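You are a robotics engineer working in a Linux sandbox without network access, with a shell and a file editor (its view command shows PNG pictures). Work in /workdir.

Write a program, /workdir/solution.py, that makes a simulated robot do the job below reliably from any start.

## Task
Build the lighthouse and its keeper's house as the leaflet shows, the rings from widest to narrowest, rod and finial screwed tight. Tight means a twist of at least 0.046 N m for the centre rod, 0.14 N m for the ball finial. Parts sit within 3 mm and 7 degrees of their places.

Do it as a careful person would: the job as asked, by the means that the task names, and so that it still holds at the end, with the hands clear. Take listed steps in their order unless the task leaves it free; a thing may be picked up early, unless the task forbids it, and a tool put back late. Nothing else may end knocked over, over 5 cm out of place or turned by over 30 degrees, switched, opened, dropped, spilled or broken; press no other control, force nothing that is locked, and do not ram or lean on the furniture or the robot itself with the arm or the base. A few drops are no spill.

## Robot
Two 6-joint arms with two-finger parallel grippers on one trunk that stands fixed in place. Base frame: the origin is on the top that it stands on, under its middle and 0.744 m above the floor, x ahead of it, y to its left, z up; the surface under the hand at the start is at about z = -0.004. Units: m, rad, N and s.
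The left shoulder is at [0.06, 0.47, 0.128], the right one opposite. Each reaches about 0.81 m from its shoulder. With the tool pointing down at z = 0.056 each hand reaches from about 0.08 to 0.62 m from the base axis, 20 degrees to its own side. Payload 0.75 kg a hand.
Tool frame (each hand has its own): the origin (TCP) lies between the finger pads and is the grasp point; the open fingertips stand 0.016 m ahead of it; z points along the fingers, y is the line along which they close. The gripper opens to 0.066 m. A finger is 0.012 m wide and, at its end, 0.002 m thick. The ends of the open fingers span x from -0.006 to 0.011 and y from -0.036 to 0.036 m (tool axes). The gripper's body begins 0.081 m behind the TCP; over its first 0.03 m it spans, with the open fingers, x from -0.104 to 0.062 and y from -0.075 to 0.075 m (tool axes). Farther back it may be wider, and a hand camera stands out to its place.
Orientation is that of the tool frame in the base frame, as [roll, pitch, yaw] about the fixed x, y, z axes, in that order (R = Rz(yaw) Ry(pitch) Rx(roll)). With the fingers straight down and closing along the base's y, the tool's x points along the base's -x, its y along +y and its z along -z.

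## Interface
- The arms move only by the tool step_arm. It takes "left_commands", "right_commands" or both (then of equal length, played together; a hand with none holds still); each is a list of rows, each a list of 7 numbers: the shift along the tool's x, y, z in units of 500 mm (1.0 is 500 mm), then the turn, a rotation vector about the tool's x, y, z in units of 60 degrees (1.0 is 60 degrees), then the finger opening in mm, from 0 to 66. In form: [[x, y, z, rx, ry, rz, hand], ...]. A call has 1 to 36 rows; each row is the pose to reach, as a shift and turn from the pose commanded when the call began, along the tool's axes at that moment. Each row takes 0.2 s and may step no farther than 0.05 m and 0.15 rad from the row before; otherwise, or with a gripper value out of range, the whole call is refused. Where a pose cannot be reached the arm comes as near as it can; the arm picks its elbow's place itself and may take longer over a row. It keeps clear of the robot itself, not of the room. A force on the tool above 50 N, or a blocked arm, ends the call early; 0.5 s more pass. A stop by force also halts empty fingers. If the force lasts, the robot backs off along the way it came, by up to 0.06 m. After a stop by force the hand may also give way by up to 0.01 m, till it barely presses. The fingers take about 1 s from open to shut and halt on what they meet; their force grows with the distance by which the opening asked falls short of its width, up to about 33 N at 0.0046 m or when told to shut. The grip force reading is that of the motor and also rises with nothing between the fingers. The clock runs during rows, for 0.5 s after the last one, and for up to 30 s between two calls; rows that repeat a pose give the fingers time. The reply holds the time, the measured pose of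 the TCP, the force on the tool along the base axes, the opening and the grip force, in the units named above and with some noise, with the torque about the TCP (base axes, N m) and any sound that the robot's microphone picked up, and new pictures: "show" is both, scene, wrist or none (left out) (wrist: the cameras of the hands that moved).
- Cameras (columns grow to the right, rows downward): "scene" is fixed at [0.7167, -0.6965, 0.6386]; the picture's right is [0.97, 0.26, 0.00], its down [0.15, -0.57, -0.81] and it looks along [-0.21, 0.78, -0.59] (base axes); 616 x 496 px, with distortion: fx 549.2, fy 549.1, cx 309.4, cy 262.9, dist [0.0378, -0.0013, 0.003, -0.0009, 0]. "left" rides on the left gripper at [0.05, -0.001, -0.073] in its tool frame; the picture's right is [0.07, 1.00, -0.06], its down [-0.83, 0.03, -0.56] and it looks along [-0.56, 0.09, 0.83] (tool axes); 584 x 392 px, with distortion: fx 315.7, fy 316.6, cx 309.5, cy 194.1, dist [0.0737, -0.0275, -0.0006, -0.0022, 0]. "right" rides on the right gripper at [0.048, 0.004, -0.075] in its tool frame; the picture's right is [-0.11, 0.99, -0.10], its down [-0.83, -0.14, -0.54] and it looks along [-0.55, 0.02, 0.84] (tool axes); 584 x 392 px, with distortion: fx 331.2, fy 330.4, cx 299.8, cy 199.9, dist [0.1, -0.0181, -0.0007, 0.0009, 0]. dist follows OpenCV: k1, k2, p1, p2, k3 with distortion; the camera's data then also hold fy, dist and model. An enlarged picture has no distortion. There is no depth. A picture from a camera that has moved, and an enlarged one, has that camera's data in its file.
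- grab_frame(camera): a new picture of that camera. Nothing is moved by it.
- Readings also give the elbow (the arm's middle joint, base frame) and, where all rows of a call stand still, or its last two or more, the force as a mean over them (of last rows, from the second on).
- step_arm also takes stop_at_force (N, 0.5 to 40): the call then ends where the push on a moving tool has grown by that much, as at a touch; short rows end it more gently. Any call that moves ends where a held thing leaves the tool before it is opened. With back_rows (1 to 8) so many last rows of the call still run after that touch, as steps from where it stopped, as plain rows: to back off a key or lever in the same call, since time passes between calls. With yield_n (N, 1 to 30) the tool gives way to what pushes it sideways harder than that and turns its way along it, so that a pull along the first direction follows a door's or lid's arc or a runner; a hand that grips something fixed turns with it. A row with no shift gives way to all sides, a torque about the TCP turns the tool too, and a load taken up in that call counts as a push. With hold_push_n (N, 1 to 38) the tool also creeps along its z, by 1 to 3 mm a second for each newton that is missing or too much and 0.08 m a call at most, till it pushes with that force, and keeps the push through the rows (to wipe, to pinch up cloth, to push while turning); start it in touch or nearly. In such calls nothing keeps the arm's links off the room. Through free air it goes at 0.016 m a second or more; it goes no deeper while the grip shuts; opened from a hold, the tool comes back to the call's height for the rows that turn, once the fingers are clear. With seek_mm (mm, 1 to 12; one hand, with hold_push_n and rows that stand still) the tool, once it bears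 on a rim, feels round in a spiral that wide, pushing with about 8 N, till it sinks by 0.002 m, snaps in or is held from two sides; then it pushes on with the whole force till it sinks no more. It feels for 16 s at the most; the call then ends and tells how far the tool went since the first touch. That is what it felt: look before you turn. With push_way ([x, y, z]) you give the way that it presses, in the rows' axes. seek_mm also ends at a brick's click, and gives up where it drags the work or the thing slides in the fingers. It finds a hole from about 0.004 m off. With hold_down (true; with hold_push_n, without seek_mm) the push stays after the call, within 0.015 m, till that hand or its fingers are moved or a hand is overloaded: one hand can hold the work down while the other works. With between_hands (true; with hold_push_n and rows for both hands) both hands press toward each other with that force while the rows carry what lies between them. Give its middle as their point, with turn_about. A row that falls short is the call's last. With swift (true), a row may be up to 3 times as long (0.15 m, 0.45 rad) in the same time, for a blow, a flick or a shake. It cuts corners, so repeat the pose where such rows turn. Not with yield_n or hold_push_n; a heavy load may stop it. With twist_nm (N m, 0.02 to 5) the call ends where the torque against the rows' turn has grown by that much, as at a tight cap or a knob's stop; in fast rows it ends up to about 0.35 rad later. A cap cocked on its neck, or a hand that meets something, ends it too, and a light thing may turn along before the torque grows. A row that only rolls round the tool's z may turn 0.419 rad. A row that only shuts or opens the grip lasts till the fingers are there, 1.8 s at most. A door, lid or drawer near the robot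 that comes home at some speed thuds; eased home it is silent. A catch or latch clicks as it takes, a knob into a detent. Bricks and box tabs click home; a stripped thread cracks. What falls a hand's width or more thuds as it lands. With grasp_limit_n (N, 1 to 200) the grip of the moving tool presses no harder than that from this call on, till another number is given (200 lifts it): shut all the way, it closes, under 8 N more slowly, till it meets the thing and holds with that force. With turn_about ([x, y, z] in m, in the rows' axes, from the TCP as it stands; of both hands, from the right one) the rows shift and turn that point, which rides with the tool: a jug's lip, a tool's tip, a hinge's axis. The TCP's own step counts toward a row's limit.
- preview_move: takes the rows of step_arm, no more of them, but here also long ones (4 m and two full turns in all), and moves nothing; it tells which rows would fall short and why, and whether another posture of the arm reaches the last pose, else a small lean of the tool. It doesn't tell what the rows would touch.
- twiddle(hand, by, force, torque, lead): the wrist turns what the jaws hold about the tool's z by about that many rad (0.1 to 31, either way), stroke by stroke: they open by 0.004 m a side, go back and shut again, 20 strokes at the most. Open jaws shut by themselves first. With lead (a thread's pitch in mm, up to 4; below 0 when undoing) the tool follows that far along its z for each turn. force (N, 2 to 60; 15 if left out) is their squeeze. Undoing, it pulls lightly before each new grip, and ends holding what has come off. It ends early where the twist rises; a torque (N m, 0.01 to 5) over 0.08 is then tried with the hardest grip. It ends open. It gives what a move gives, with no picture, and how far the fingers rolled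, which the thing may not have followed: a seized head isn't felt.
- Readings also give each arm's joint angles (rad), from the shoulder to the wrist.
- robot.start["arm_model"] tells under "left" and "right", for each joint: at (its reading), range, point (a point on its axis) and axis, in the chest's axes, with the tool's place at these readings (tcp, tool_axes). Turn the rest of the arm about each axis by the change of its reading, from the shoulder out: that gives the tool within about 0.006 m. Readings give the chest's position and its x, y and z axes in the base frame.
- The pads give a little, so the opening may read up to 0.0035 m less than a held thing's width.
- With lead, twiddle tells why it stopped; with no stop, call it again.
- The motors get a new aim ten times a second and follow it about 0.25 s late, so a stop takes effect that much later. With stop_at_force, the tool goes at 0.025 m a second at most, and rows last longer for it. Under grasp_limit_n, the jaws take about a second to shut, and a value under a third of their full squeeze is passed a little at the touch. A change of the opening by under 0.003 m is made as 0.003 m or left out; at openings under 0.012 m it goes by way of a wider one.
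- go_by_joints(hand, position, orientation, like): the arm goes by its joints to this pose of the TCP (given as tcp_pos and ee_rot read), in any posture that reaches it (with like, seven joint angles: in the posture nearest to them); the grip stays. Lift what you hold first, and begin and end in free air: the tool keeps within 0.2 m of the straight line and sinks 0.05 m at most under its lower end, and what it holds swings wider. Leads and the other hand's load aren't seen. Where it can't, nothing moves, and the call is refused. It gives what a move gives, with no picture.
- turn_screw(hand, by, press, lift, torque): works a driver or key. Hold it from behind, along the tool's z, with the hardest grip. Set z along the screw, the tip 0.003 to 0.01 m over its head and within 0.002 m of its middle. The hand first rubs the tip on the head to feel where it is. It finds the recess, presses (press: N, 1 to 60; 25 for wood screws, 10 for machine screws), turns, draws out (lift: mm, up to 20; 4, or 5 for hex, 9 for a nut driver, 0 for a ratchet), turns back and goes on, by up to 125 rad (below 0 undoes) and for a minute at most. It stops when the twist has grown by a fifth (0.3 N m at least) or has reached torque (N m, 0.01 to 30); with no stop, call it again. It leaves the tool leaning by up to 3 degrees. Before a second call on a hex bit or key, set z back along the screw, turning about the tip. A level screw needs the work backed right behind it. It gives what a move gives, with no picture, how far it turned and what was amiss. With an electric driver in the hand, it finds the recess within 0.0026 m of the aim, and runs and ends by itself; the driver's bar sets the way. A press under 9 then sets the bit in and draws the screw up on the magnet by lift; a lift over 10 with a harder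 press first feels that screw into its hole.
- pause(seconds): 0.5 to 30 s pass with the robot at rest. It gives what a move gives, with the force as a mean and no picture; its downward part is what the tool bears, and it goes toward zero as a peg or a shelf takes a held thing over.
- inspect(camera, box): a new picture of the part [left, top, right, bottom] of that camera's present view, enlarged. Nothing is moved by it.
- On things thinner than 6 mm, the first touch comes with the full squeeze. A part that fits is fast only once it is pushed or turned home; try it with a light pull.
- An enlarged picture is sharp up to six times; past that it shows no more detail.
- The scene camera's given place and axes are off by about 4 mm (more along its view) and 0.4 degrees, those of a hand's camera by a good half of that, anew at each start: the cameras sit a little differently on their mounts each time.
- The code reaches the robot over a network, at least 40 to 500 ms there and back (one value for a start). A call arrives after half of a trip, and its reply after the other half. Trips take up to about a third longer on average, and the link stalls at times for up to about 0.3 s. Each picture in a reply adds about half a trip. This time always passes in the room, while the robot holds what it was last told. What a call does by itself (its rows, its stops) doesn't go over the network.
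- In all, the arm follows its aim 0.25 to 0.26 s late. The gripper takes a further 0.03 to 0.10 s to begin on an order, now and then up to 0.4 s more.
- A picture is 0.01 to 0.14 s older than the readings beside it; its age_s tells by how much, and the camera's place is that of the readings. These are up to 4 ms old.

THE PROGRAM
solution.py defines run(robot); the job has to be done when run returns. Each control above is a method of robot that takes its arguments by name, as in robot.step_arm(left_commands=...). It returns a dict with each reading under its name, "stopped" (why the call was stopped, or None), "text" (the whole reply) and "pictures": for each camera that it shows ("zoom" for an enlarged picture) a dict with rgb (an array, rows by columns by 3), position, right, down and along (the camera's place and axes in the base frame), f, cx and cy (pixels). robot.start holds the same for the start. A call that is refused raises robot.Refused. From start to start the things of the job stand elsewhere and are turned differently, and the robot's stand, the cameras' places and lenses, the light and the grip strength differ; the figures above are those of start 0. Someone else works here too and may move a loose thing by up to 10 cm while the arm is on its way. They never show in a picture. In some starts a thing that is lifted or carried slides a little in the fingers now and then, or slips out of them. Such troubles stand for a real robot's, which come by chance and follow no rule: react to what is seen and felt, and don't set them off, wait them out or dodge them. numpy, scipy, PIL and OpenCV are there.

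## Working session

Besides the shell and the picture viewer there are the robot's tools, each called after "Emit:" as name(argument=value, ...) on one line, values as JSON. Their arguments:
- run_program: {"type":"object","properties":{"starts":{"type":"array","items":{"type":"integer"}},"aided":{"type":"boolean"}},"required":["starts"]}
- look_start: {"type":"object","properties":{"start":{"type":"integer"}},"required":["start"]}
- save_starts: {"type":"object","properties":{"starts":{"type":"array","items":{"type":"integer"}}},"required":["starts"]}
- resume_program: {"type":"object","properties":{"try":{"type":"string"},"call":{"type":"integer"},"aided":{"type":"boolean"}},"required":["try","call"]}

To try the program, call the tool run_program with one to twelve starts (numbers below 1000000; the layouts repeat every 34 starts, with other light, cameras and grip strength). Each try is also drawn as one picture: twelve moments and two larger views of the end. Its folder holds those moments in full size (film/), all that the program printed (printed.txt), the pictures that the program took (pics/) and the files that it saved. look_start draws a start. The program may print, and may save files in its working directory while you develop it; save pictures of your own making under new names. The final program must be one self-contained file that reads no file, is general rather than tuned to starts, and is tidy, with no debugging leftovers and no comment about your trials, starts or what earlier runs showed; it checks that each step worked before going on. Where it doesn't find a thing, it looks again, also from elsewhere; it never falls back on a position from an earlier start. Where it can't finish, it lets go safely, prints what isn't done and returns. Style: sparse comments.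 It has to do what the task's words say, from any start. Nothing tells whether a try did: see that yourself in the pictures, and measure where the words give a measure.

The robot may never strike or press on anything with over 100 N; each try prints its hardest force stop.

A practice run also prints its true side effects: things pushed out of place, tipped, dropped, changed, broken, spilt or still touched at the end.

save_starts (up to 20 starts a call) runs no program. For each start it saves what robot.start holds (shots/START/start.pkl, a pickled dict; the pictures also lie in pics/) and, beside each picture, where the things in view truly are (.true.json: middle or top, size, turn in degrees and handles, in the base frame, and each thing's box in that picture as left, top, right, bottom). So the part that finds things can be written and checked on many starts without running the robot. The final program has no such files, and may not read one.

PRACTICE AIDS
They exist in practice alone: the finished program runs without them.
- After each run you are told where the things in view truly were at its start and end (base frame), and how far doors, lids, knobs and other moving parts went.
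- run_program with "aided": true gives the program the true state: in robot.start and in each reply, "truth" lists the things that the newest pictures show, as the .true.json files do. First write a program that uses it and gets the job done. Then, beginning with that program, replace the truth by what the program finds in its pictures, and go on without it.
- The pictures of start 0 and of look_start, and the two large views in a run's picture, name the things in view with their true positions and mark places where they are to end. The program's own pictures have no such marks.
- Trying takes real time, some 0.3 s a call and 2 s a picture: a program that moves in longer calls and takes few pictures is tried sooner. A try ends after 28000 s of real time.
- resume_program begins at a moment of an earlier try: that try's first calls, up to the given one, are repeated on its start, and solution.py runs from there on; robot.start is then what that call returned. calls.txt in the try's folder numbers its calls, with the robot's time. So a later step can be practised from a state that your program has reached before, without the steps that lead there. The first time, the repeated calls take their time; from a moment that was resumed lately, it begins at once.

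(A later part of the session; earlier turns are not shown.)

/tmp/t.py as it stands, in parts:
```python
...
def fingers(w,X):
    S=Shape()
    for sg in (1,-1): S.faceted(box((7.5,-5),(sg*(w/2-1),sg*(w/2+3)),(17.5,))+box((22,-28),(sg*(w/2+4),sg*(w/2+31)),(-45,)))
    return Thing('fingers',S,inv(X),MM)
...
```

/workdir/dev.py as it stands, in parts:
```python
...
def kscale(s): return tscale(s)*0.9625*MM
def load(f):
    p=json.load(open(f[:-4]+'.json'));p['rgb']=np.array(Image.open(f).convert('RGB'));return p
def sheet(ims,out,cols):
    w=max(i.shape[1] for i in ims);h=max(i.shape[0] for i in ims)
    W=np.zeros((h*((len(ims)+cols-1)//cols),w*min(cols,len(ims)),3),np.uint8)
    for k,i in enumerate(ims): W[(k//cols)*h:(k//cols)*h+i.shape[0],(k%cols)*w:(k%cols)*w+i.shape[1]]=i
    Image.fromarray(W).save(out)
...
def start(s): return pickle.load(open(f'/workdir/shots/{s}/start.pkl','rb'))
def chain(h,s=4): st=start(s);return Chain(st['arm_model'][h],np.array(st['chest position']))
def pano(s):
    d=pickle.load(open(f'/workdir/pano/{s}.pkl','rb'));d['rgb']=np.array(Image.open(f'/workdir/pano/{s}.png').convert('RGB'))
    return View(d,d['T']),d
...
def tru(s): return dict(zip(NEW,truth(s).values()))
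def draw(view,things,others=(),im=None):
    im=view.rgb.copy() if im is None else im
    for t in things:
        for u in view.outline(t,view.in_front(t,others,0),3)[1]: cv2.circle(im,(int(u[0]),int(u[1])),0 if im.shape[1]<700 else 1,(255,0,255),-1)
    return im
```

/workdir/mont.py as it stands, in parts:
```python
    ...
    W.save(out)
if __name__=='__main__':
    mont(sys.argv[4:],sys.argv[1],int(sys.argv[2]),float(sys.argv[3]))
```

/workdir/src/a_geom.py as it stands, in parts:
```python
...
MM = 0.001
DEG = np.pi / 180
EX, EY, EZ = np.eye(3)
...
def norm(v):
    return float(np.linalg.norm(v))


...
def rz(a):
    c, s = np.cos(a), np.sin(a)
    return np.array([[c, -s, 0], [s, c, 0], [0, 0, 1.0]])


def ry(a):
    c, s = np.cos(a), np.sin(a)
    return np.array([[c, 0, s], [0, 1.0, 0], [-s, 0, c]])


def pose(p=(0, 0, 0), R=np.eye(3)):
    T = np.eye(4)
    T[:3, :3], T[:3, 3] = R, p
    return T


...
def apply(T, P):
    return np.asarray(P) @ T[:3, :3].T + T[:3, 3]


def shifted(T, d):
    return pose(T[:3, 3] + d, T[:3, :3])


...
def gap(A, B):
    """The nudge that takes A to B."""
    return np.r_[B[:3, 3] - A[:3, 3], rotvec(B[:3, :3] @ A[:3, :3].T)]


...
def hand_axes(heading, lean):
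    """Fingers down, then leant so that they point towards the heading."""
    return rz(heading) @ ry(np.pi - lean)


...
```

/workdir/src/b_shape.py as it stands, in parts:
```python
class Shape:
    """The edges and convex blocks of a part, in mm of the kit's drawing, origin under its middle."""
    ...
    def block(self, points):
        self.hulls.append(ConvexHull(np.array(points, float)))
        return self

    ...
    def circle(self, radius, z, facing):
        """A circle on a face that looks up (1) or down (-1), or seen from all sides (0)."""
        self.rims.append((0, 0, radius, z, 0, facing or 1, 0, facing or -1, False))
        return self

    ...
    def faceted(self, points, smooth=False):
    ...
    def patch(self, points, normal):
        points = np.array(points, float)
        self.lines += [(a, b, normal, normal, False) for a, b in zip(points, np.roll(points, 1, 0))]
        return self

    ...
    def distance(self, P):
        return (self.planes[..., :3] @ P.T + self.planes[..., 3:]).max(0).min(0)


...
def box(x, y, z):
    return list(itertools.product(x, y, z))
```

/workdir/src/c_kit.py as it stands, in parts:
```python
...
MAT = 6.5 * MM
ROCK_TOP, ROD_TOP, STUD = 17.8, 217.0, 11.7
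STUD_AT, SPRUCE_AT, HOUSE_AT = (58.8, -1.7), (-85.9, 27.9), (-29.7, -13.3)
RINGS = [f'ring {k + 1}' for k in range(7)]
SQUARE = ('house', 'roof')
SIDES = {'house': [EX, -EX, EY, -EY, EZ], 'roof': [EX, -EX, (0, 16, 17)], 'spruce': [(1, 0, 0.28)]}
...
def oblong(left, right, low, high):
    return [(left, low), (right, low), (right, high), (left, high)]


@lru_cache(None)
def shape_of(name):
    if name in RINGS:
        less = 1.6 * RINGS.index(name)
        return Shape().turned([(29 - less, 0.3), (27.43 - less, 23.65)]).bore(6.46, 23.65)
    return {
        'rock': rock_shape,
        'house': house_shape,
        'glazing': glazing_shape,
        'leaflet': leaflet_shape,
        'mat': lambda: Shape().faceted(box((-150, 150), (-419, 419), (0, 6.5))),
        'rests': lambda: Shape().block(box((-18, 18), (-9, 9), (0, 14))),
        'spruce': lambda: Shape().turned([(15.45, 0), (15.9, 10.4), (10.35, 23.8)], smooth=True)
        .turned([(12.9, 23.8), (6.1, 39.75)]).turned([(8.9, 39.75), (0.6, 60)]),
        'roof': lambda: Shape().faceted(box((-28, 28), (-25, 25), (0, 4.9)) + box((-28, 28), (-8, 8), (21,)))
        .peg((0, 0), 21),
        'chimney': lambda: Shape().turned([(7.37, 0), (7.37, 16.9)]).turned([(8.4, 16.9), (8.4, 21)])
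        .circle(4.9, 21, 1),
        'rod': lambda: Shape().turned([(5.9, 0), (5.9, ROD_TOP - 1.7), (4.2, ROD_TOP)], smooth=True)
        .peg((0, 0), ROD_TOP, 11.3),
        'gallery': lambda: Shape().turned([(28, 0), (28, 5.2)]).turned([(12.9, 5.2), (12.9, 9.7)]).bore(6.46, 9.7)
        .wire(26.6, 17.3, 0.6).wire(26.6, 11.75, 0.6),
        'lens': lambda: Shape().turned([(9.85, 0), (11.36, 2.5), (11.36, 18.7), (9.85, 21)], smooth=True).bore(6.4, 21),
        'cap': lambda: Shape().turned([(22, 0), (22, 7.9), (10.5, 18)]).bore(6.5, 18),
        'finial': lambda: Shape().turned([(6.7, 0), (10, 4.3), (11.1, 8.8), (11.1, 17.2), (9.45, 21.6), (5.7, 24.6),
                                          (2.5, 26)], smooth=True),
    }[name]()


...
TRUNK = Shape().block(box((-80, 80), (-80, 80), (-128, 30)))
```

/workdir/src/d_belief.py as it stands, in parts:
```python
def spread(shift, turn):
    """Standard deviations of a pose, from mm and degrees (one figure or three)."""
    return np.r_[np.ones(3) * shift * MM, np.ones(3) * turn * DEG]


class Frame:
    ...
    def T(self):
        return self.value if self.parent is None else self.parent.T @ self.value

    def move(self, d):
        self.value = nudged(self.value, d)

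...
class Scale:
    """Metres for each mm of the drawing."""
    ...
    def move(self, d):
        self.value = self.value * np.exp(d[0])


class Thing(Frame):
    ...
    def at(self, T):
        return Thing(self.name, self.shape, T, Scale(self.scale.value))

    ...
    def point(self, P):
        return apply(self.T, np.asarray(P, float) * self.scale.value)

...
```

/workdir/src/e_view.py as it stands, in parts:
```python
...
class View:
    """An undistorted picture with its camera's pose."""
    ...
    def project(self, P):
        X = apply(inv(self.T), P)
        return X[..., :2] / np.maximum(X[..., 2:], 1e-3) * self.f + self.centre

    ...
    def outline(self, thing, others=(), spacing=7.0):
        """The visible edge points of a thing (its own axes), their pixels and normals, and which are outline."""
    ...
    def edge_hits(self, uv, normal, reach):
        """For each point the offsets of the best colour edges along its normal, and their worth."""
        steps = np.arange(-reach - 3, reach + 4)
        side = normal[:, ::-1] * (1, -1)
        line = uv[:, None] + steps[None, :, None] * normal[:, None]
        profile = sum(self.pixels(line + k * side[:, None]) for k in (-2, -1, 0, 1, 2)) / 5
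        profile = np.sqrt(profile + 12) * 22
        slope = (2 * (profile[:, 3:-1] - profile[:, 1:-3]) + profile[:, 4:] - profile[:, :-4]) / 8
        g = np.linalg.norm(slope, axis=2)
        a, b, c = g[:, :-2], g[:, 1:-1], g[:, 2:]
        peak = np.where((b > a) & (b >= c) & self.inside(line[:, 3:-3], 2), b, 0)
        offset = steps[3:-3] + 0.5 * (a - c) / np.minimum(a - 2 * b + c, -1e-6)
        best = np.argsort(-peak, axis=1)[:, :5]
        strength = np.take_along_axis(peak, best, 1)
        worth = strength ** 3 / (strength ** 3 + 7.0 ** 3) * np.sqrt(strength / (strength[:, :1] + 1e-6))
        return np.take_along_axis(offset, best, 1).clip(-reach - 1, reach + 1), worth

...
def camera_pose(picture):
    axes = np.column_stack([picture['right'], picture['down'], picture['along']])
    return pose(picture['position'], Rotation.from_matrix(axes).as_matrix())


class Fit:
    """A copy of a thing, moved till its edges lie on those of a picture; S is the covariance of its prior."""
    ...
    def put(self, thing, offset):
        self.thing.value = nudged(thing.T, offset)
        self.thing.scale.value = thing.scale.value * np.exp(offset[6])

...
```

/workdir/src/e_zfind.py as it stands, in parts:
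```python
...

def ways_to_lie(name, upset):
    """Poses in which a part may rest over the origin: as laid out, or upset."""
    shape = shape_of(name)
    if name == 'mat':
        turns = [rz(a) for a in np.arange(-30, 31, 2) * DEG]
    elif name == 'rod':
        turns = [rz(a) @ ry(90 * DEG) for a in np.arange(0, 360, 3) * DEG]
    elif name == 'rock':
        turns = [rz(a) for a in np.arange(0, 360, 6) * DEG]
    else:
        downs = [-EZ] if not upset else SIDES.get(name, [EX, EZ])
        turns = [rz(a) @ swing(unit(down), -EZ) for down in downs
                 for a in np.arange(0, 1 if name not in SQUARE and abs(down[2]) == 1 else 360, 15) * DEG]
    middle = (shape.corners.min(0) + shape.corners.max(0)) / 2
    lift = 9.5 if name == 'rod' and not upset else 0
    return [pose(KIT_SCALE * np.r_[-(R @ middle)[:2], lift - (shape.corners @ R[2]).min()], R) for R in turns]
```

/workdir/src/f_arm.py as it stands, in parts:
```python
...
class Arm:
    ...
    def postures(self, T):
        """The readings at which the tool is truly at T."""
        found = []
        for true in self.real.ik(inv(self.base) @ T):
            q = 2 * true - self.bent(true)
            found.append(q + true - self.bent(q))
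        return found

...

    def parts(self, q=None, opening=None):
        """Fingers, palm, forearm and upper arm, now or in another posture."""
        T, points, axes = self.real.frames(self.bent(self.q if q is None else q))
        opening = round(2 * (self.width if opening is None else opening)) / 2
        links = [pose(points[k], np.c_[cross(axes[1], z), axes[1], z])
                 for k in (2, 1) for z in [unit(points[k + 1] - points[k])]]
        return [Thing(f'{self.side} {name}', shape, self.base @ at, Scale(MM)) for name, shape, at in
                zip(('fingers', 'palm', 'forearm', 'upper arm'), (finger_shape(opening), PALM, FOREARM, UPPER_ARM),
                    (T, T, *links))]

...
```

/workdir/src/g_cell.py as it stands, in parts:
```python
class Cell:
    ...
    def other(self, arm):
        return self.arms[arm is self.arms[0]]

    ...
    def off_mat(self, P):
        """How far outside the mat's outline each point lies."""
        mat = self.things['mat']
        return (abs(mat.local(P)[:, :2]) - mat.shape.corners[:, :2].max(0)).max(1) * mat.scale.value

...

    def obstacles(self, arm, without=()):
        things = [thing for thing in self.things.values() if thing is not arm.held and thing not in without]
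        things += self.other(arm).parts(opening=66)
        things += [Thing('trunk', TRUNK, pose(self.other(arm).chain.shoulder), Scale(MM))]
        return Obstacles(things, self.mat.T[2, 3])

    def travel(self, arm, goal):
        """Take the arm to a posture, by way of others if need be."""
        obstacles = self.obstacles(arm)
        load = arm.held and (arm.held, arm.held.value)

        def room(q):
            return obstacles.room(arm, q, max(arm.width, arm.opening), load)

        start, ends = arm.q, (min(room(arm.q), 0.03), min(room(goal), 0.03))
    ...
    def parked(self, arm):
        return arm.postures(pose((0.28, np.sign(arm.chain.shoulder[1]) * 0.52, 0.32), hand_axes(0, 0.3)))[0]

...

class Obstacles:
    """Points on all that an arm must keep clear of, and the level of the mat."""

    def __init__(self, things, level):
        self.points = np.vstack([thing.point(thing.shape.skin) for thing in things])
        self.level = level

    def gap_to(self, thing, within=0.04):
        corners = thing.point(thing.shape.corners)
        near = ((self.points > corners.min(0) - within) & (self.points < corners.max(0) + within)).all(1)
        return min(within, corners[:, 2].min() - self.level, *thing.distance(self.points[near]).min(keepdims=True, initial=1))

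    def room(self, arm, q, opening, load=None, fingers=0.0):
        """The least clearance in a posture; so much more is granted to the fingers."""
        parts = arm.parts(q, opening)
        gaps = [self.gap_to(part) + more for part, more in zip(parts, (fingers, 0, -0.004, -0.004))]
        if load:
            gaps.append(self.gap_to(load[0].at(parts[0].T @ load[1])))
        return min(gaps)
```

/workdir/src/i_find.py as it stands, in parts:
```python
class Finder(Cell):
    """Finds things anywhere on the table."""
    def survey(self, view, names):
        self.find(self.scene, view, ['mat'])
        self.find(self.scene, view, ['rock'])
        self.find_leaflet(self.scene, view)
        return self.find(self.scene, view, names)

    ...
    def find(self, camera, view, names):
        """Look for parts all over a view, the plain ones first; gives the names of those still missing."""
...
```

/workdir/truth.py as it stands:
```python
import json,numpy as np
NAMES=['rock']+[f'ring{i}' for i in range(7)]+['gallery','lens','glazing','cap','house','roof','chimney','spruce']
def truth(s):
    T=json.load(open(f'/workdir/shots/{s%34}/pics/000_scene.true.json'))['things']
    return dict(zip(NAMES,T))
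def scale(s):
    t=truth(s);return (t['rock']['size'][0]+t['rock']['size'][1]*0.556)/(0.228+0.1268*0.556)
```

```bash
cd /workdir; cat > t8.py <<'E'
from dev import *
import types
v,d=pano(80);c=Finder(types.SimpleNamespace(start=d['start']))
for a in c.arms: a.q=c.parked(a);a.move(0)
c.survey(v,['ring 2'])
fs=sorted(c.last,key=lambda f:-f.rank)[:2]
for f in fs: print(f.rank,f.share,f.thing.T[:3,3]/MM,f.thing.scale.value/kscale(80))
im=draw(v,[f.thing for f in fs]);u=v.project(fs[1].thing.T[:3,3]).astype(int)
A=cv2.resize(im[u[1]-100:u[1]+100,u[0]-100:u[0]+100],None,fx=3,fy=3)
v,d=pano(90);c=Finder(types.SimpleNamespace(start=d['start']))
for a in c.arms: a.q=c.parked(a);a.move(0)
c.find(c.scene,v,['mat']);fs=sorted(c.last,key=lambda f:-f.rank)[:4]
for f in fs: print(f.rank,f.share,f.surprise,f.thing.T[:3,3]/MM,f.thing.scale.value/kscale(90))
sheet([A,cv2.resize(draw(v,[fs[0].thing])[350:],None,fx=.7,fy=.7,interpolation=cv2.INTER_AREA)],'v/a.png',2)
E
python3 t8.py
```

```text
0.9855613470834449 0.9864864945411682 [384.18 208.28  -0.66] 1.0064459214746928
0.9148128917557949 0.9434464573860168 [ 594.77 -149.67   -0.35] 0.9980215825804275
0.6320792458308544 0.6659234762191772 4.230528798540354 [502.31 -61.96   0.64] 0.9901469473162583
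0.6320792458308544 0.6659234762191772 4.230528798540354 [502.31 -61.96   0.64] 0.9901469473162583
0.6202717182942528 0.6520884037017822 3.97708567594118 [500.85 -57.38  -2.5 ] 0.9934365003633028
0.6202717182942528 0.6520884037017822 3.97708567594118 [500.85 -57.38  -2.5 ] 0.9934365003633028
```

View /workdir/v/a.png

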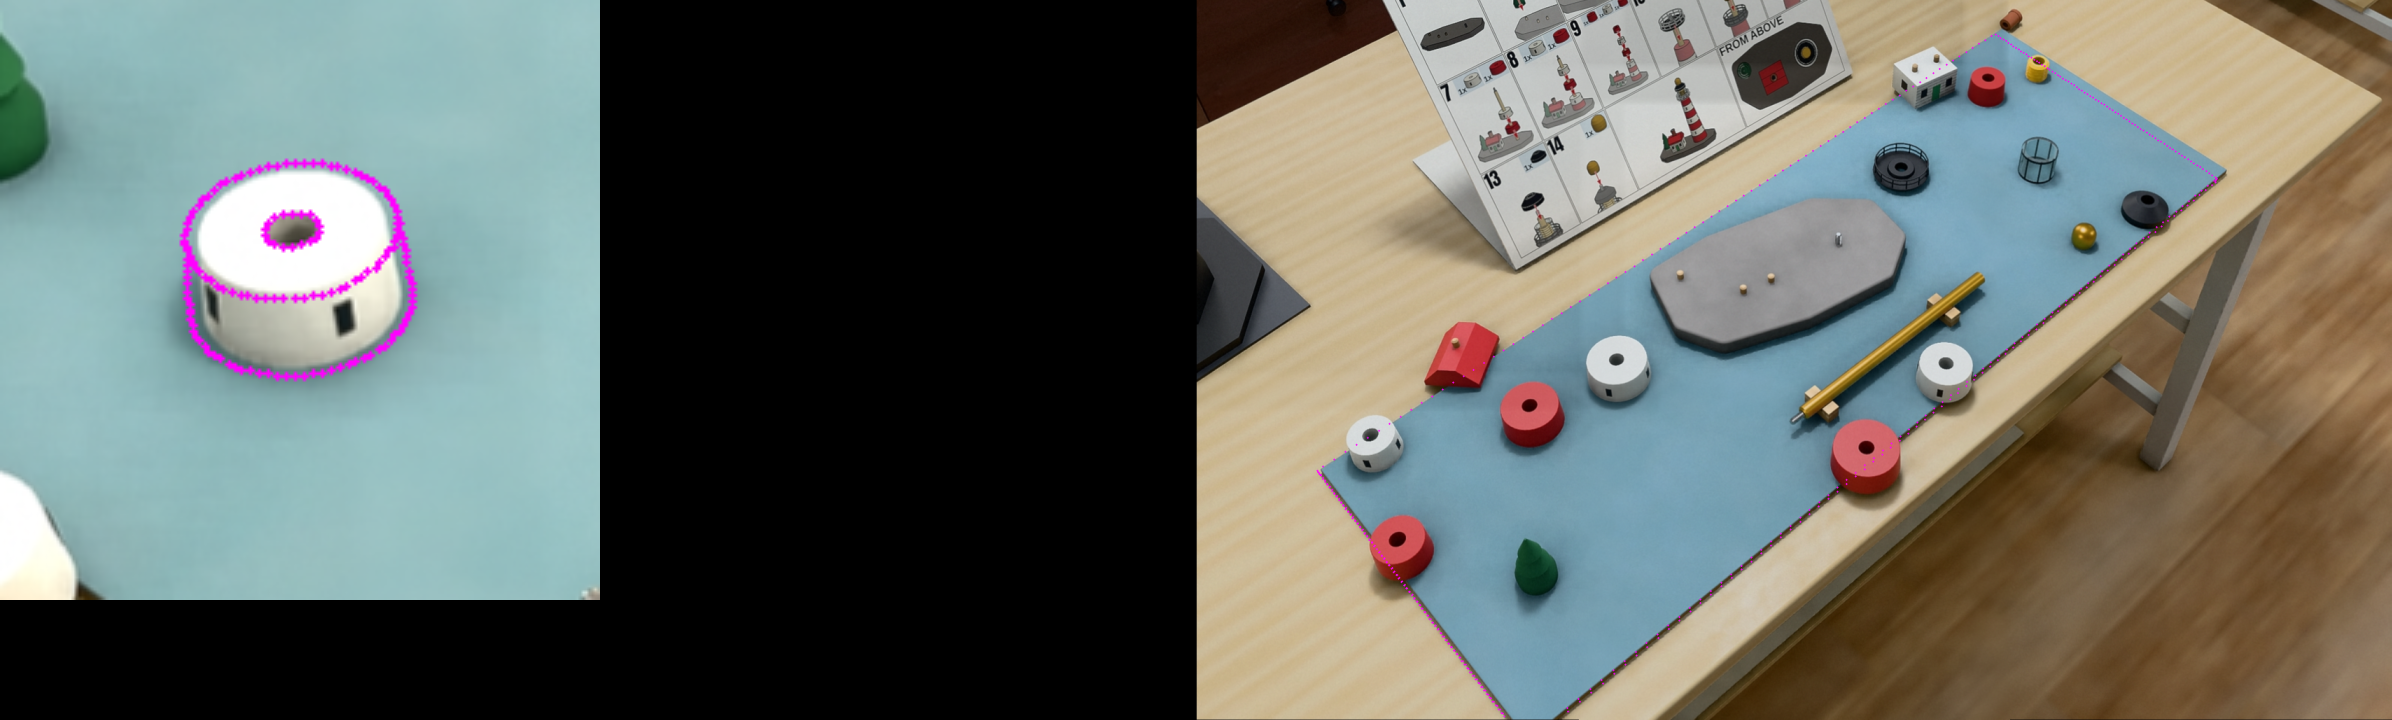

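```bash
cd /workdir; python3 - <<'E'
p='src/e_view.py';s=open(p).read()
s=s.replace("steps = np.arange(-reach - 3, reach + 4)","steps = np.arange(-reach - 6, reach + 7)")
s=s.replace("return np.take_along_axis(offset, best, 1).clip(-reach - 1, reach + 1), worth","return np.take_along_axis(offset, best, 1).clip(-reach - 4, reach + 4), worth")
s=s.replace("* np.sqrt(strength / (strength[:, :1] + 1e-6))","* (strength / (strength[:, :1] + 1e-6)) ** 0.7")
open(p,'w').write(s)
E
cat > t8.py <<'E'
from dev import *
import types
ims=[]
for s in (90,72):
    v,d=pano(s);c=Finder(types.SimpleNamespace(start=d['start']))
    for a in c.arms: a.q=c.parked(a);a.move(0)
    c.find(c.scene,v,['mat']);f=max(c.last,key=lambda f:f.rank);print(f.rank,f.surprise)
    v.T=d['T']
    t=Thing('mat',Shape().patch([(x,y,6.5) for x,y in oblong(-150,150,-419,419)],EZ).block(box((-150,150),(-419,419),(0,6.5))),f.thing.T,Scale(kscale(s)))
    f=Fit(v,t,np.diag(np.r_[spread(10,0.6),0.001]**2),[],(30,20,16,9,5,4));print(f.share,f.surprise,gap(t.T,f.thing.T)/spread(1,1))
    f.thing.shape=shape_of('mat')
    for p in oblong(-150,150,-419,419):
        u=v.project(f.thing.point((*p,6))).astype(int).clip(40,v.size-41);k=5
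        im=cv2.resize(v.rgb[u[1]-40:u[1]+40,u[0]-40:u[0]+40],None,fx=k,fy=k,interpolation=cv2.INTER_CUBIC)
        for w in v.outline(f.thing,(),3)[1]: cv2.circle(im,tuple(((w-u+40)*k).astype(int).tolist()),2,(255,0,255),-1)
        ims.append(im)
sheet(ims,'v/a.png',4)
E
python3 t8.py
```

```text
0.7844128343295717 1.6634795463127001
0.8660774827003479 0.8315128735134969 [ 2.27 -5.15  4.79  0.18 -0.25 -0.09]
0.8980130245836525 2.4471991937365565
0.9059284329414368 0.7661859351339095 [ 0.97  3.74 -4.45 -0.34  0.17  0.06]
```

View /workdir/v/a.png

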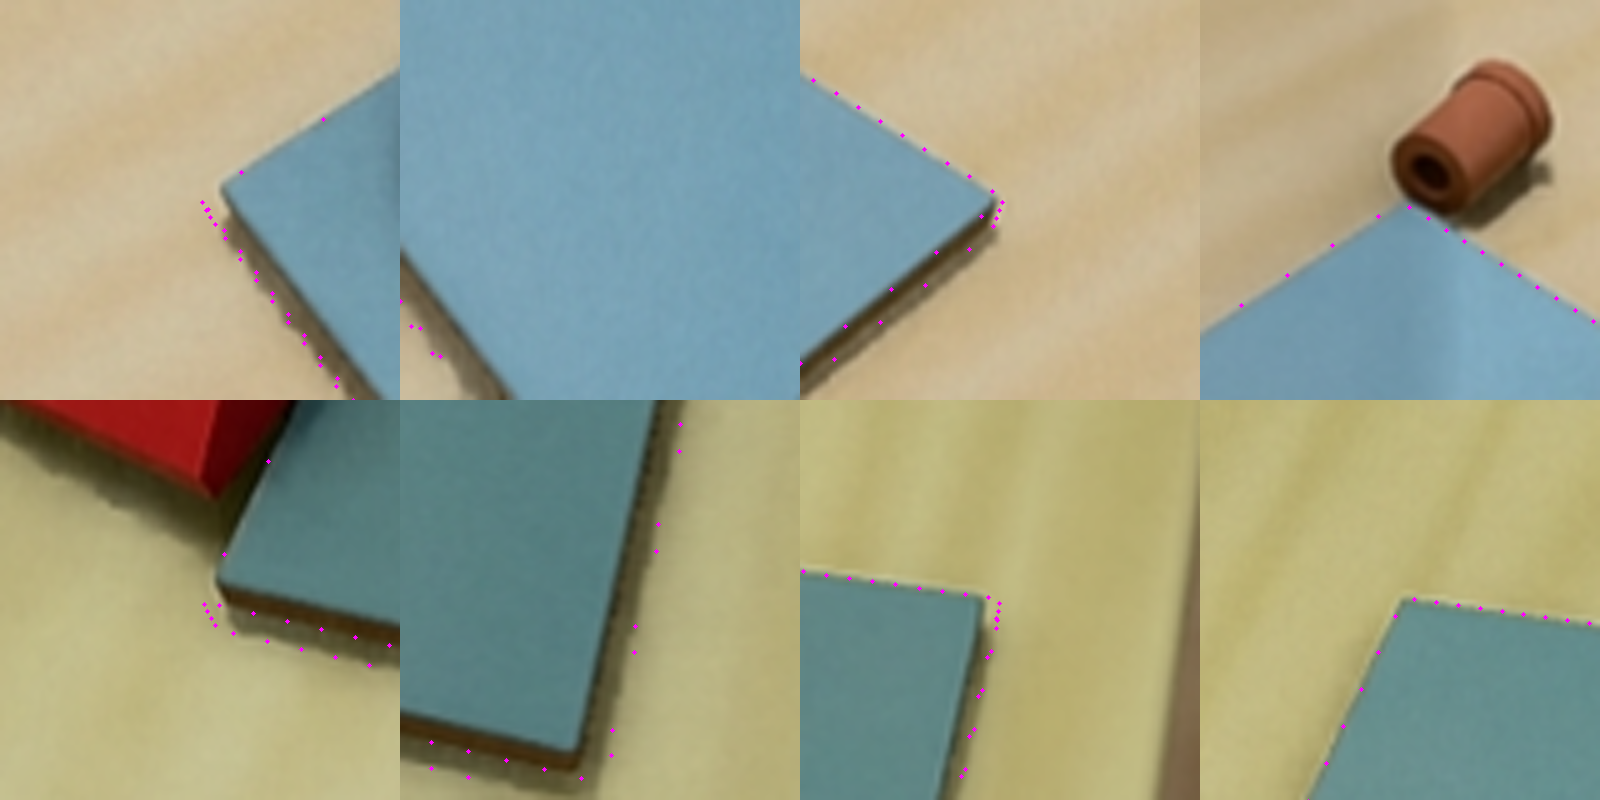

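```bash
cd /workdir; python3 - <<'E'
p='src/c_kit.py';s=open(p).read()
s=s.replace("""Shape().faceted(box((-150, 150), (-419, 419), (0, 6.5))),""","""Shape().patch([(x, y, 6.7) for x, y in oblong(-148, 148, -415, 415)], EZ)
        .block(box((-148, 148), (-415, 415), (0, 6.7))),""")
open(p,'w').write(s)
p='src/e_zfind.py';s=open(p).read()
s=s.replace('''def ways_to_lie''','''def teal_only(view):
    """The view with the mat in white and all else in black."""
    r, g, b = cv2.split(cv2.GaussianBlur(view.rgb.astype(np.float32), (0, 0), 0.8))
    grey = (128 + 2500 * (np.minimum(g, b) - r) / (g + 20)).clip(0, 255)
    return View(dict(rgb=np.dstack([grey] * 3), f=view.f, cx=view.centre[0], cy=view.centre[1]), view.T)


def ways_to_lie''')
open(p,'w').write(s)
p='src/i_find.py';s=open(p).read()
s=s.replace("self.find(self.scene, view, ['mat'])","self.find(self.scene, teal_only(view), ['mat'])")
open(p,'w').write(s)
E
cat > t8.py <<'E'
from dev import *
import types
for s in (69,72,76,77,80,90):
    v,d=pano(s);c=Finder(types.SimpleNamespace(start=d['start']));v=teal_only(v)
    for a in c.arms: a.q=c.parked(a);a.move(0)
    c.find(c.scene,v,['mat']);f=max(c.last,key=lambda f:f.rank);v.T=c.scene.T;m=c.things['mat'];o=[]
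    for W in (146,147,148,149,150):
      for L in (411,413,415,417,419):
        t=Thing('mat',Shape().patch([(x,y,6.7) for x,y in oblong(-W,W,-L,L)],EZ).block(box((-W,W),(-L,L),(0,6.7))),m.T,Scale(kscale(s)))
        g=Fit(v,t,np.diag(np.r_[spread(10,0.6),0.001]**2),[],(16,9,5,4));P,uv,n,_=v.outline(g.thing);h,w=v.edge_hits(uv,n,4);o.append((round(float(np.minimum(abs(h[:,0]),2).mean()),2),W,L))
    print(s,'%.2f %.1f %.3f'%(f.rank,f.surprise,c.scale.value/kscale(s)),sorted(o)[:4])
E
python3 t8.py
```

```text
Traceback (most recent call last):
  File "/workdir/t8.py", line 6, in <module>
    c.find(c.scene,v,['mat']);f=max(c.last,key=lambda f:f.rank);v.T=c.scene.T;m=c.things['mat'];o=[]
                                ~~~^^^^^^^^^^^^^^^^^^^^^^^^^^^^
ValueError: max() iterable argument is empty
```

```bash
cd /workdir; sed -i 's/rgb=np.dstack(\[grey\] \* 3)/rgb=np.dstack([255 - grey, grey, grey])/; s/The view with the mat in white and all else in black./The view with the mat in pure teal and all else in red./' src/e_zfind.py; python3 t8.py
```

```text
69 0.84 1.8 1.004 [(0.41, 149, 419), (0.42, 146, 411), (0.42, 147, 413), (0.42, 148, 415)]
72 0.90 1.1 1.001 [(0.27, 147, 413), (0.27, 148, 415), (0.28, 149, 417), (0.29, 149, 419)]
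76 0.88 0.3 1.014 [(0.3, 147, 413), (0.31, 149, 419), (0.32, 148, 415), (0.33, 146, 411)]
77 0.93 1.5 1.001 [(0.23, 148, 415), (0.25, 147, 413), (0.25, 149, 417), (0.26, 149, 419)]
80 0.93 0.5 1.011 [(0.24, 147, 413), (0.25, 146, 411), (0.25, 148, 415), (0.25, 149, 419)]
90 0.85 3.8 1.015 [(0.32, 148, 415), (0.33, 147, 413), (0.34, 149, 419), (0.35, 149, 417)]
```

```bash
cd /workdir; sed -i 's/-148, 148, -415, 415/-149, 149, -418, 418/; s/(-148, 148), (-415, 415)/(-149, 149), (-418, 418)/' src/c_kit.py
cat > t8.py <<'E'
from dev import *
import types
ims=[]
for s in (69,72,76,90):
    v,d=pano(s);c=Finder(types.SimpleNamespace(start=d['start']))
    for a in c.arms: a.q=c.parked(a);a.move(0)
    c.survey(v,['rod']);v.T=c.scene.T;r=c.things['rod'];print(s,(r.point([(0,0,0),(0,0,217)])[:,2]-c.table.T[2,3]-MAT)/MM)
    for z in (40,195):
        p=r.point((0,0,z));T=pose((*p[:2],c.table.T[2,3]+MAT),rz(np.arctan2(r.T[1,2],r.T[0,2])+np.pi/2))
        t=Thing('x',Shape().faceted(box((6.5,18),(-7,7),(0,14))).faceted(box((-6.5,-18),(-7,7),(0,14))),T,c.scale)
        u=v.project(p).astype(int);k=5
        im=cv2.resize(v.rgb[u[1]-40:u[1]+40,u[0]-45:u[0]+45],None,fx=k,fy=k,interpolation=cv2.INTER_CUBIC)
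        for x in (t,r):
            for w in v.outline(x,(),2)[1]: cv2.circle(im,tuple(((w-u+(45,40))*k).astype(int).tolist()),1,(255,0,255),-1)
        ims.append(im)
sheet(ims,'v/a.png',4)
E
python3 t8.py
```

```text
69 [14.94 17.44]
72 [14.93 13.34]
76 [14.69 16.78]
90 [14.8  13.46]
```

View /workdir/v/a.png

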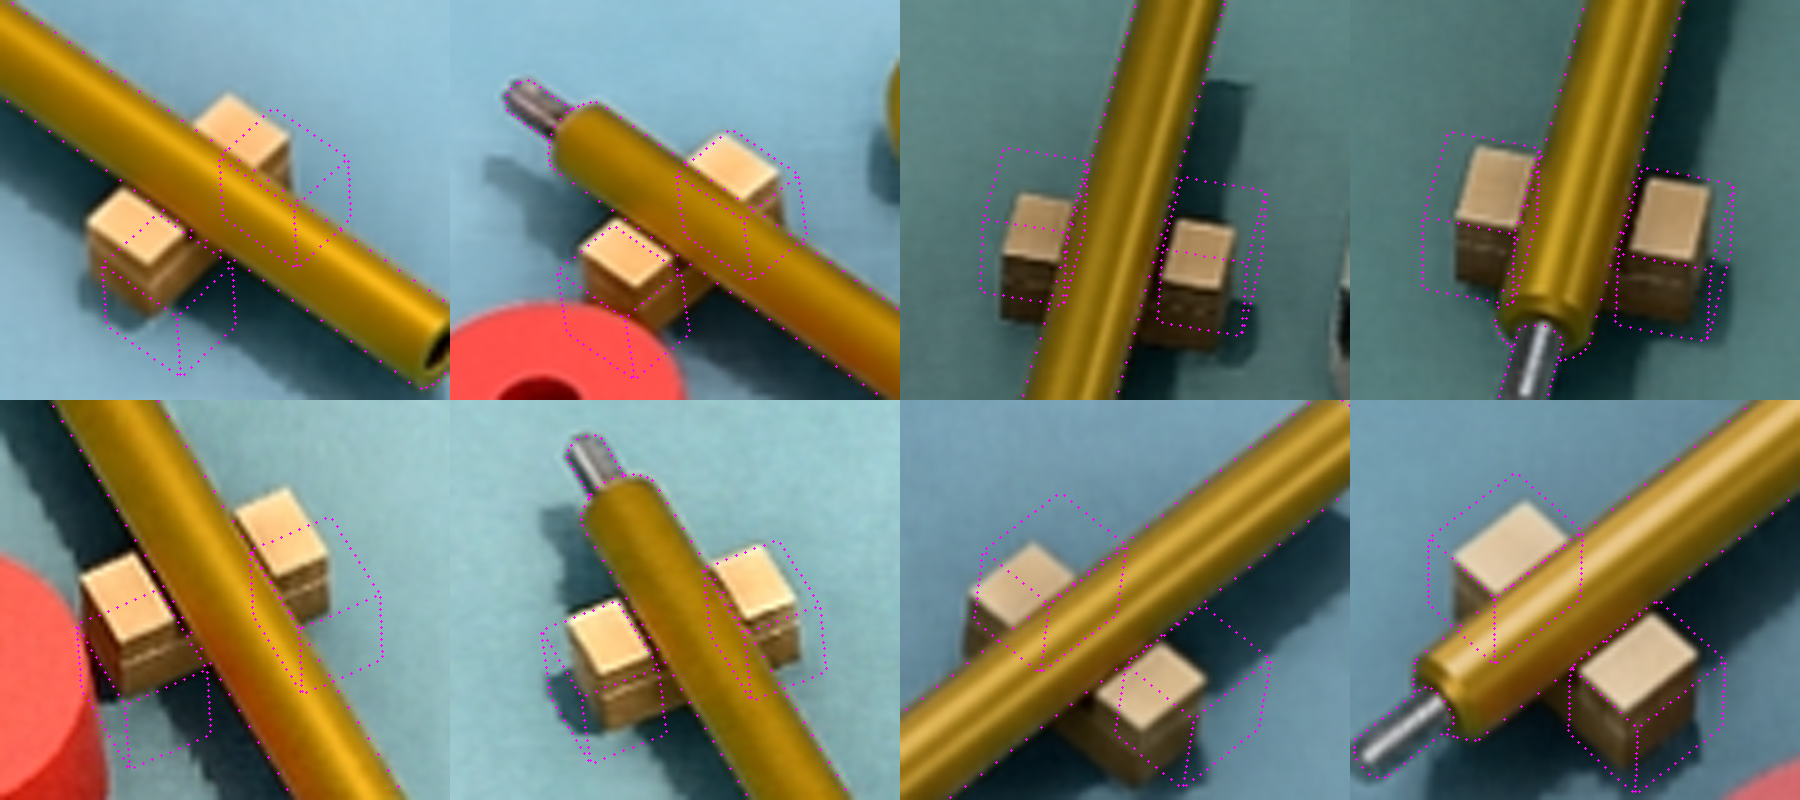

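```bash
cd /workdir; python3 - <<'E'
p='src/c_kit.py';s=open(p).read()
s=s.replace("""Shape().block(box((-18, 18), (-9, 9), (0, 14))),""","""Shape().block(box((41, 55), (-16, 16), (0, 15))).block(box((191, 205), (-16, 16), (0, 15))),""")
open(p,'w').write(s)
p='src/e_zfind.py';s=open(p).read()
s=s.replace("lift = 9.5 if","lift = 10 if")
open(p,'w').write(s)
p='src/g_cell.py';s=open(p).read()
a=s.index("    def obstacles");b=s.index("    def travel")
s=s[:a]+'''    def level(self, P):
        """The height of the mat or the table under each point."""
        return self.table.T[2, 3] + MAT * (self.off_mat(P) < 3 * MM if 'mat' in self.things else 1)

    def obstacles(self, arm, without=(), arms=True):
        things = [thing for thing in self.things.values()
                  if thing is not arm.held and thing not in without and thing.name != 'mat']
        things += self.other(arm).parts(opening=66) if arms else []
        things += [Thing('trunk', TRUNK, pose(self.other(arm).chain.shoulder), Scale(MM))]
        return Obstacles(things, self.level)

'''+s[b:]
a=s.index("class Obstacles")
s=s[:a]+'''class Obstacles:
    """Points on all that an arm must keep clear of, and the level under it."""

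    def __init__(self, things, level):
        self.points = np.vstack([thing.point(thing.shape.skin) for thing in things])
        self.level = level

    def gap_to(self, thing, within=0.035):
        corners = thing.point(thing.shape.corners)
        near = self.points[((self.points > corners.min(0) - within) & (self.points < corners.max(0) + within)).all(1)]
        return thing.distance(near).min(initial=min(within, (corners[:, 2] - self.level(corners)).min()))

    def room(self, arm, q, opening, load=None, fingers=0.0):
        """The least clearance in a posture; so much more is granted to the fingers."""
        parts = arm.parts(q, opening)
        gaps = [self.gap_to(part) + more for part, more in zip(parts, (fingers, 0, -0.004, -0.004))]
        if load:
            gaps.append(self.gap_to(load[0].at(parts[0].T @ load[1])))
        return min(gaps)
'''
open(p,'w').write(s)
E
cat > src/h_plan.py <<'E'


# The fingertips' height over a part's foot, how far ahead of the TCP its axis lies, and its width; in mm.
HOLDS = {'spruce': (3.5, 7, 31.8), 'house': (9, 2, 42), 'roof': (3.5, 6, 56), 'chimney': (3.5, 8, 16.8),
         'rod': (125, 6, 12), 'gallery': (2.5, 9, 56), 'lens': (5, 7, 22.7), 'glazing': (11, 6, 35.2),
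         'cap': (2.5, 10, 44), 'finial': (6, 8, 22.2), **{name: (5, 6, 57 - 3.2 * k) for k, name in enumerate(RINGS)}}
LEANS = np.array([30, 42, 18, 52, 58, 5, -15, -30, -42, 70, -58, -70, 82, -82, 94, -94]) * DEG


class Grasp:
    """How the tool sits on a part."""

    def __init__(self, thing, azimuth, lean, floor=None, lying=False):
        usual, depth, width = HOLDS[thing.name]
        if thing.name == 'house' and abs(np.sin(azimuth)) > 0.5:
            width = 52
        if lying:
            depth = max(depth, 18.5 - width / 2)
        R = hand_axes(azimuth, lean)
        tip = min(R[2] @ (x, 0, 16 - depth) for x in (-4.9, 4.9))
        self.T = pose((((floor or usual) - tip) * EZ - R @ (1.4, 0, depth)) * MM, R)
        self.azimuth, self.lean, self.width = azimuth, lean, width * thing.scale.value / MM


def backed_off(T, by=0.025):
    return shifted(T, by * (EZ - T[:3, 2]))


class Berth:
    """A pose at which a part is taken or left, and the ways for the arms to get there.

    The part comes down from a height of run; if it may slide, it can be let go above its place."""

    def __init__(self, cell, thing, T, run=0.0, slides=False, spare=16):
        self.thing, self.T, self.run, self.slides, self.spare = thing, T, run, slides, spare
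        self.obstacles = {arm: cell.obstacles(arm, [thing], arms=False) for arm in cell.arms}
        self.known = {}

    def azimuths(self):
        name = self.thing.name
        return np.arange(0, 360, 90 if name == 'house' else 180 if name == 'roof' else 12) * DEG + np.pi / 2

    def paths(self, arm, grasp):
        """For each posture that serves: its strain, and the postures from the berth up."""
        tool = self.T @ grasp.T
        if norm(apply(tool, (0, 0, -0.2)) - arm.chain.shoulder) > 0.61 or tool[2, 2] > 0.2:
            return
        poses = [shifted(tool, h * EZ) for h in np.linspace(0, self.run, int(np.ceil(self.run / 0.024)) + 1)]
        for q in arm.postures(tool):
            path = [q if arm.room(q) > 0 else None]
            for T in poses[1:] + [backed_off(poses[-1])]:
                path.append(None if path[-1] is None else arm.near(T, path[-1]))
            if path[-1] is not None:
                yield max(arm.strain(q) for q in path), path

    def best(self, arm, lean, lying, azimuths):
        """The cheapest stance with this lean, or None."""
        key = (arm, lean, lying, tuple(azimuths))
        if key not in self.known:
            grasps = [Grasp(self.thing, azimuth, lean, lying=lying) for azimuth in azimuths]
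            options = [(*option, grasp) for grasp in grasps for option in self.paths(arm, grasp)]
            best = None
            for strain, path, grasp in sorted(options, key=lambda option: option[0]):
                if strain > (best.cost if best else 6):
                    break
                stance = self.stance(arm, grasp, path, strain)
                if stance and (best is None or stance.cost < best.cost):
                    best = stance
            self.known[key] = best
        return self.known[key]

    def stance(self, arm, grasp, path, strain):
        opening, rooms = min(grasp.width + self.spare, 66), []
        for q in path[::-1] if self.slides else path:
            room = self.obstacles[arm].room(arm, q, opening, fingers=0.005)
            if room < 0.006:
                break
            rooms.append(room)
        if len(rooms) < (min(5, len(path)) if self.slides else len(path)):
            return None
        drop = self.run * (len(path) - len(rooms)) / max(len(path) - 2, 1)
        cost = strain + 0.012 / np.mean(rooms) + 8 * drop + (drop > 0.07)
        return SimpleNamespace(arm=arm, grasp=grasp, path=path, opening=opening, drop=drop, cost=cost)


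def transfer(cell, source, target, barred=()):
    """The cheapest way to bring a part from one berth to another in one grasp: cost, pick, place."""
    thing, best = source.thing, (np.inf, None, None)
    foot = thing.at(source.T).point(thing.shape.corners)
    lying = abs(source.T[2, 2]) < 0.7 and (foot[:, 2] - cell.level(foot)).min() < 5 * MM
    for rank, lean in enumerate(LEANS):
        for arm in cell.arms:
            if 0.12 * rank + 1 > best[0] or (arm, lean) in barred:
                continue
            every = source.azimuths()
            for azimuths in every[:, None] if thing.name == 'house' else [every]:
                place = target.best(arm, lean, lying, azimuths)
                pick = place and source.best(arm, lean, lying, azimuths)
                if pick and pick.cost + place.cost + 0.12 * rank < best[0]:
                    best = (pick.cost + place.cost + 0.12 * rank, pick, place)
    return best


def relay(cell, source, target, barred=()):
    """The cheapest first leg by way of a free spot on the mat: cost of both legs, pick, place, the spot."""
    thing, mat, best = source.thing, cell.things['mat'], (np.inf, None, None, None)
    others = source.obstacles[cell.arms[0]].points
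    others = others[others[:, 2] < mat.T[2, 3] + 0.1, :2]
    radius = np.linalg.norm(thing.shape.corners[:, :2], axis=1).max() * thing.scale.value
    spots = []
    for x, y in itertools.product(range(-110, 111, 22), range(-300, 301, 25)):
        T = mat.place(x, y, 6.7)
        free = np.linalg.norm(others - T[:2, 3], axis=1).min() - radius
        if free > 0.016:
            spots.append((max(norm(T[:3, 3] - arm.chain.shoulder) for arm in cell.arms) - 2 * min(free, 0.04), T))
    found = 0
    for _, T in sorted(spots, key=lambda spot: spot[0])[:60]:
        for yaw in np.arange(0, 180, 30) * DEG if thing.name in SQUARE else [0]:
            berth = Berth(cell, thing, T @ pose(R=rz(yaw)))
            second = transfer(cell, berth, target)[0]
            if second < best[0] - 1:
                cost, pick, place = transfer(cell, source, berth, barred)
                found += pick is not None
                best = min(best, (cost + second, pick, place, berth), key=lambda option: option[0])
        if found >= 4:
            break
    return best
E
python3 - <<'E'
p='/workdir/src/a_geom.py';s=open(p).read()
s=s.replace("lru_cache\n","lru_cache\nfrom types import SimpleNamespace\n",1)
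open(p,'w').write(s)
p='/workdir/src/f_arm.py';s=open(p).read()
s=s.replace('''    def parts(''','''    def strain(self, q):
        """How awkward a posture is: near a limit, with a straight wrist, or twisted."""
        return ((0.12 / (self.room(q) + 0.02)) ** 2 + (0.33 / (abs(q[4]) + 0.01)) ** 4
                + 0.08 * q[3] ** 2 + 0.02 * q[5] ** 2)

    def parts(''')
open(p,'w').write(s)
p='/workdir/src/c_kit.py';s=open(p).read()
s=s.replace('''SQUARE =''','''# In the leaflet's order: each part, what it sits on, where, and how far what goes into it stands above that place.
SEATS = {'spruce': ('rock', (*SPRUCE_AT, ROCK_TOP), 8), 'house': ('rock', (*HOUSE_AT, ROCK_TOP), 8),
         'roof': ('house', (0, 0, 32), 8), 'chimney': ('roof', (0, 0, 21), 8),
         'rod': ('rock', (*STUD_AT, ROCK_TOP), STUD),
         **{name: ('rod', (0, 0, z), ROD_TOP + STUD - z) for name, z in
            zip(RINGS + ['gallery', 'lens', 'glazing', 'cap', 'finial'], [*range(0, 169, 24), 178, 173.2, 203, 221])}}
SQUARE =''')
open(p,'w').write(s)
E
cat > t9.py <<'E'
from dev import *
def setup(s):
    c=Finder(SimpleNamespace(start=start(s)));tr=tru(s);k=kscale(s);c.scale.value=k
    c.table.value=pose((tr['rock']['foot_top_z'][0]-MAT)*EZ)
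    p=load(f'shots/{s}/pics/000_scene.png');K=np.array([[p['f'],0,p['cx']],[0,p.get('fy',p['f']),p['cy']],[0,0,1]])
    p['rgb']=cv2.resize(cv2.undistort(p['rgb'],K,np.array(p['dist'])),None,fx=2,fy=2,interpolation=cv2.INTER_CUBIC)
    for n in('f','cx','cy'): p[n]*=2
    v=View(p,camera_pose(p))
    try: miss=c.survey(v,['rod','finial','lens'])
    except Exception as e: print(s,'fail',repr(e));return
    d=c.things['rock'].T[:3,3]*0 if 'rock' not in c.things else np.array(tr['rock']['centre'])-c.things['rock'].point((3.6,-1.5,14.5))
    out={n:shifted(t.T,d) for n,t in c.things.items()};out['table']=pose((tr['rock']['foot_top_z'][0]-MAT)*EZ)
    for n,t in tr.items():
        sh=shape_of(n);R=rz(t['yaw']*DEG);m=(sh.corners.min(0)+sh.corners.max(0))/2*k
        out[n]=pose((*(np.array(t['centre'])-R@m)[:2],t['foot_top_z'][0]+(0.004 if t.get('tilt',0)>3 else 0)),R)
    print(s,miss);return out
from multiprocessing import Pool
with Pool(2) as P: R=P.map(setup,range(34))
pickle.dump(R,open('layouts.pkl','wb'))
E
OMP_NUM_THREADS=1 python3 t9.py | sort -n | tr '\n' ';'
```

```text
0 [];1 [];2 [];5 [];6 [];7 [];15 [];16 [];17 [];18 ['lens'];19 [];20 [];21 [];22 [];25 [];26 [];27 [];28 [];29 [];30 [];31 [];32 [];multiprocessing.pool.RemoteTraceback: 
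"""
Traceback (most recent call last):
  File "/workdir/t9.py", line 11, in setup
    d=c.things['rock'].T[:3,3]*0 if 'rock' not in c.things else np.array(tr['rock']['centre'])-c.things['rock'].point((3.6,-1.5,14.5))
      ~~~~~~~~^^^^^^^^
KeyError: 'rock'
"""

The above exception was the direct cause of the following exception:

Traceback (most recent call last):
  File "/workdir/t9.py", line 18, in <module>
    with Pool(2) as P: R=P.map(setup,range(34))
                         ~~~~~^^^^^^^^^^^^^^^^^
KeyError: 'rock'
```

```bash
cd /workdir; sed -i "s/d=c.things\['rock'\].T\[:3,3\]\*0 if/d=np.zeros(3) if/; s/print(s,miss)/print(s,miss,'' if 'rock' in c.things else 'NOROCK')/" t9.py; time OMP_NUM_THREADS=1 python3 t9.py | sort -n | tr '\n' ';'
cat > t10.py <<'E'
from dev import *
L=pickle.load(open('layouts.pkl','rb'))
def world(s):
    c=Finder(SimpleNamespace(start=start(s)));c.scale.value=kscale(s);c.table.value=L[s]['table']
    for n,T in L[s].items():
        if n!='table': c.put(n,T,spread(1,1))
    for n in('mat','leaflet'): c.things[n].value[2,3]=0
    if 'finial' in c.things: f=c.things['finial'];c.put('finial',pose((*f.T[:2,3],c.level(f.T[None,:3,3])[0])),spread(1,1))
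    r=c.things['rod'];y=np.arctan2(r.T[1,2],r.T[0,2]);z=c.table.T[2,3]+MAT
    c.put('rod',pose((*r.T[:2,3],z+0.0155),rz(y)@ry(np.pi/2)),spread(1,1));c.put('rests',pose((*r.T[:2,3],z),rz(y)),spread(1,1))
    return c
def go(s):
    if L[s] is None or 'rod' not in L[s]: return f'{s} -'
    c=world(s);o=[];t0=time.time()
    for n,(on,at,run) in SEATS.items():
        if n not in c.things: continue
        t=c.things[n];T=c.things[on].place(*at)
        tg=Berth(c,t,T,run*c.scale.value+0.004,on=='rod' and n!='finial',8);src=Berth(c,t,t.T)
        cost,pick,place=transfer(c,src,tg);r=''
        if cost>5:
            c2,p1,p2,b=relay(c,src,tg)
            if c2<cost: r=p1.arm.side[0]+'>';cost,pick,place=transfer(c,b,tg);cost=c2
        o.append(f"{n[:2]+n[-1]}:"+(f"{r}{pick.arm.side[0]}{pick.grasp.lean/DEG:.0f}"+(f"d{place.drop/MM:.0f}" if place.drop else '')+(f"({cost:.0f})" if cost>5 else '') if pick else 'FAIL'))
        c.put(n,T,spread(1,1))
    return f'{s} {time.time()-t0:.0f}s '+' '.join(o)
if __name__=='__main__':
    from multiprocessing import Pool
    with Pool(2) as P:
        for r in P.imap(go,list(map(int,sys.argv[1:])) or range(34)): print(r,flush=True)
E
OMP_NUM_THREADS=1 python3 t10.py 0 1 2 3
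```

```text
0 [] ;1 [] ;2 [] ;3 [] NOROCK;4 [] ;5 [] ;6 [] ;7 [] ;8 [] NOROCK;9 [] NOROCK;10 [] NOROCK;11 [] ;12 [] ;13 [] ;14 [] ;15 [] ;16 [] ;17 [] ;18 ['lens'] ;19 [] ;20 [] ;21 [] ;22 [] ;23 [] NOROCK;24 [] NOROCK;25 [] ;26 [] ;27 [] ;28 [] ;29 [] ;30 [] ;31 [] ;32 [] ;33 [] NOROCK;0 38s spe:r42 hoe:l18 rof:l42 chy:l30 rod:l52 ri1:r58d44 ri2:r>l30d65 ri3:l30d43 ri4:l30d22 ri5:r58 ri6:l30 ri7:l30 gay:r>l30 les:l30 glg:l30 cap:r>l30 fil:l30
1 23s spe:r30 hoe:l42 rof:r30 chy:l42 rod:r58 ri1:r30d88 ri2:r30d66 ri3:l30d44 ri4:l42d22 ri5:r30 ri6:r30 ri7:l42 gay:r30 les:l30 glg:l42 cap:r52 fil:r30
2 68s spe:r30 hoe:l>l52 rof:r30 chy:r30 rod:FAIL ri1:r58d44 ri2:r30d65 ri3:r30d43 ri4:l42d22 ri5:r30 ri6:r30 ri7:r30 gay:l42 les:l42 glg:l42 cap:r30 fil:l42
3 105s spe:r30 hoe:l18 rof:r>l42 chy:l30 rod:FAIL ri1:l58 ri2:r58d44 ri3:l30d44 ri4:r58 ri5:r>l42 ri6:l30 ri7:FAIL gay:l30 les:l30 glg:l42 cap:r>l30 fil:l30
real	3m58.429s
user	6m52.860s
sys	0m5.999s
```

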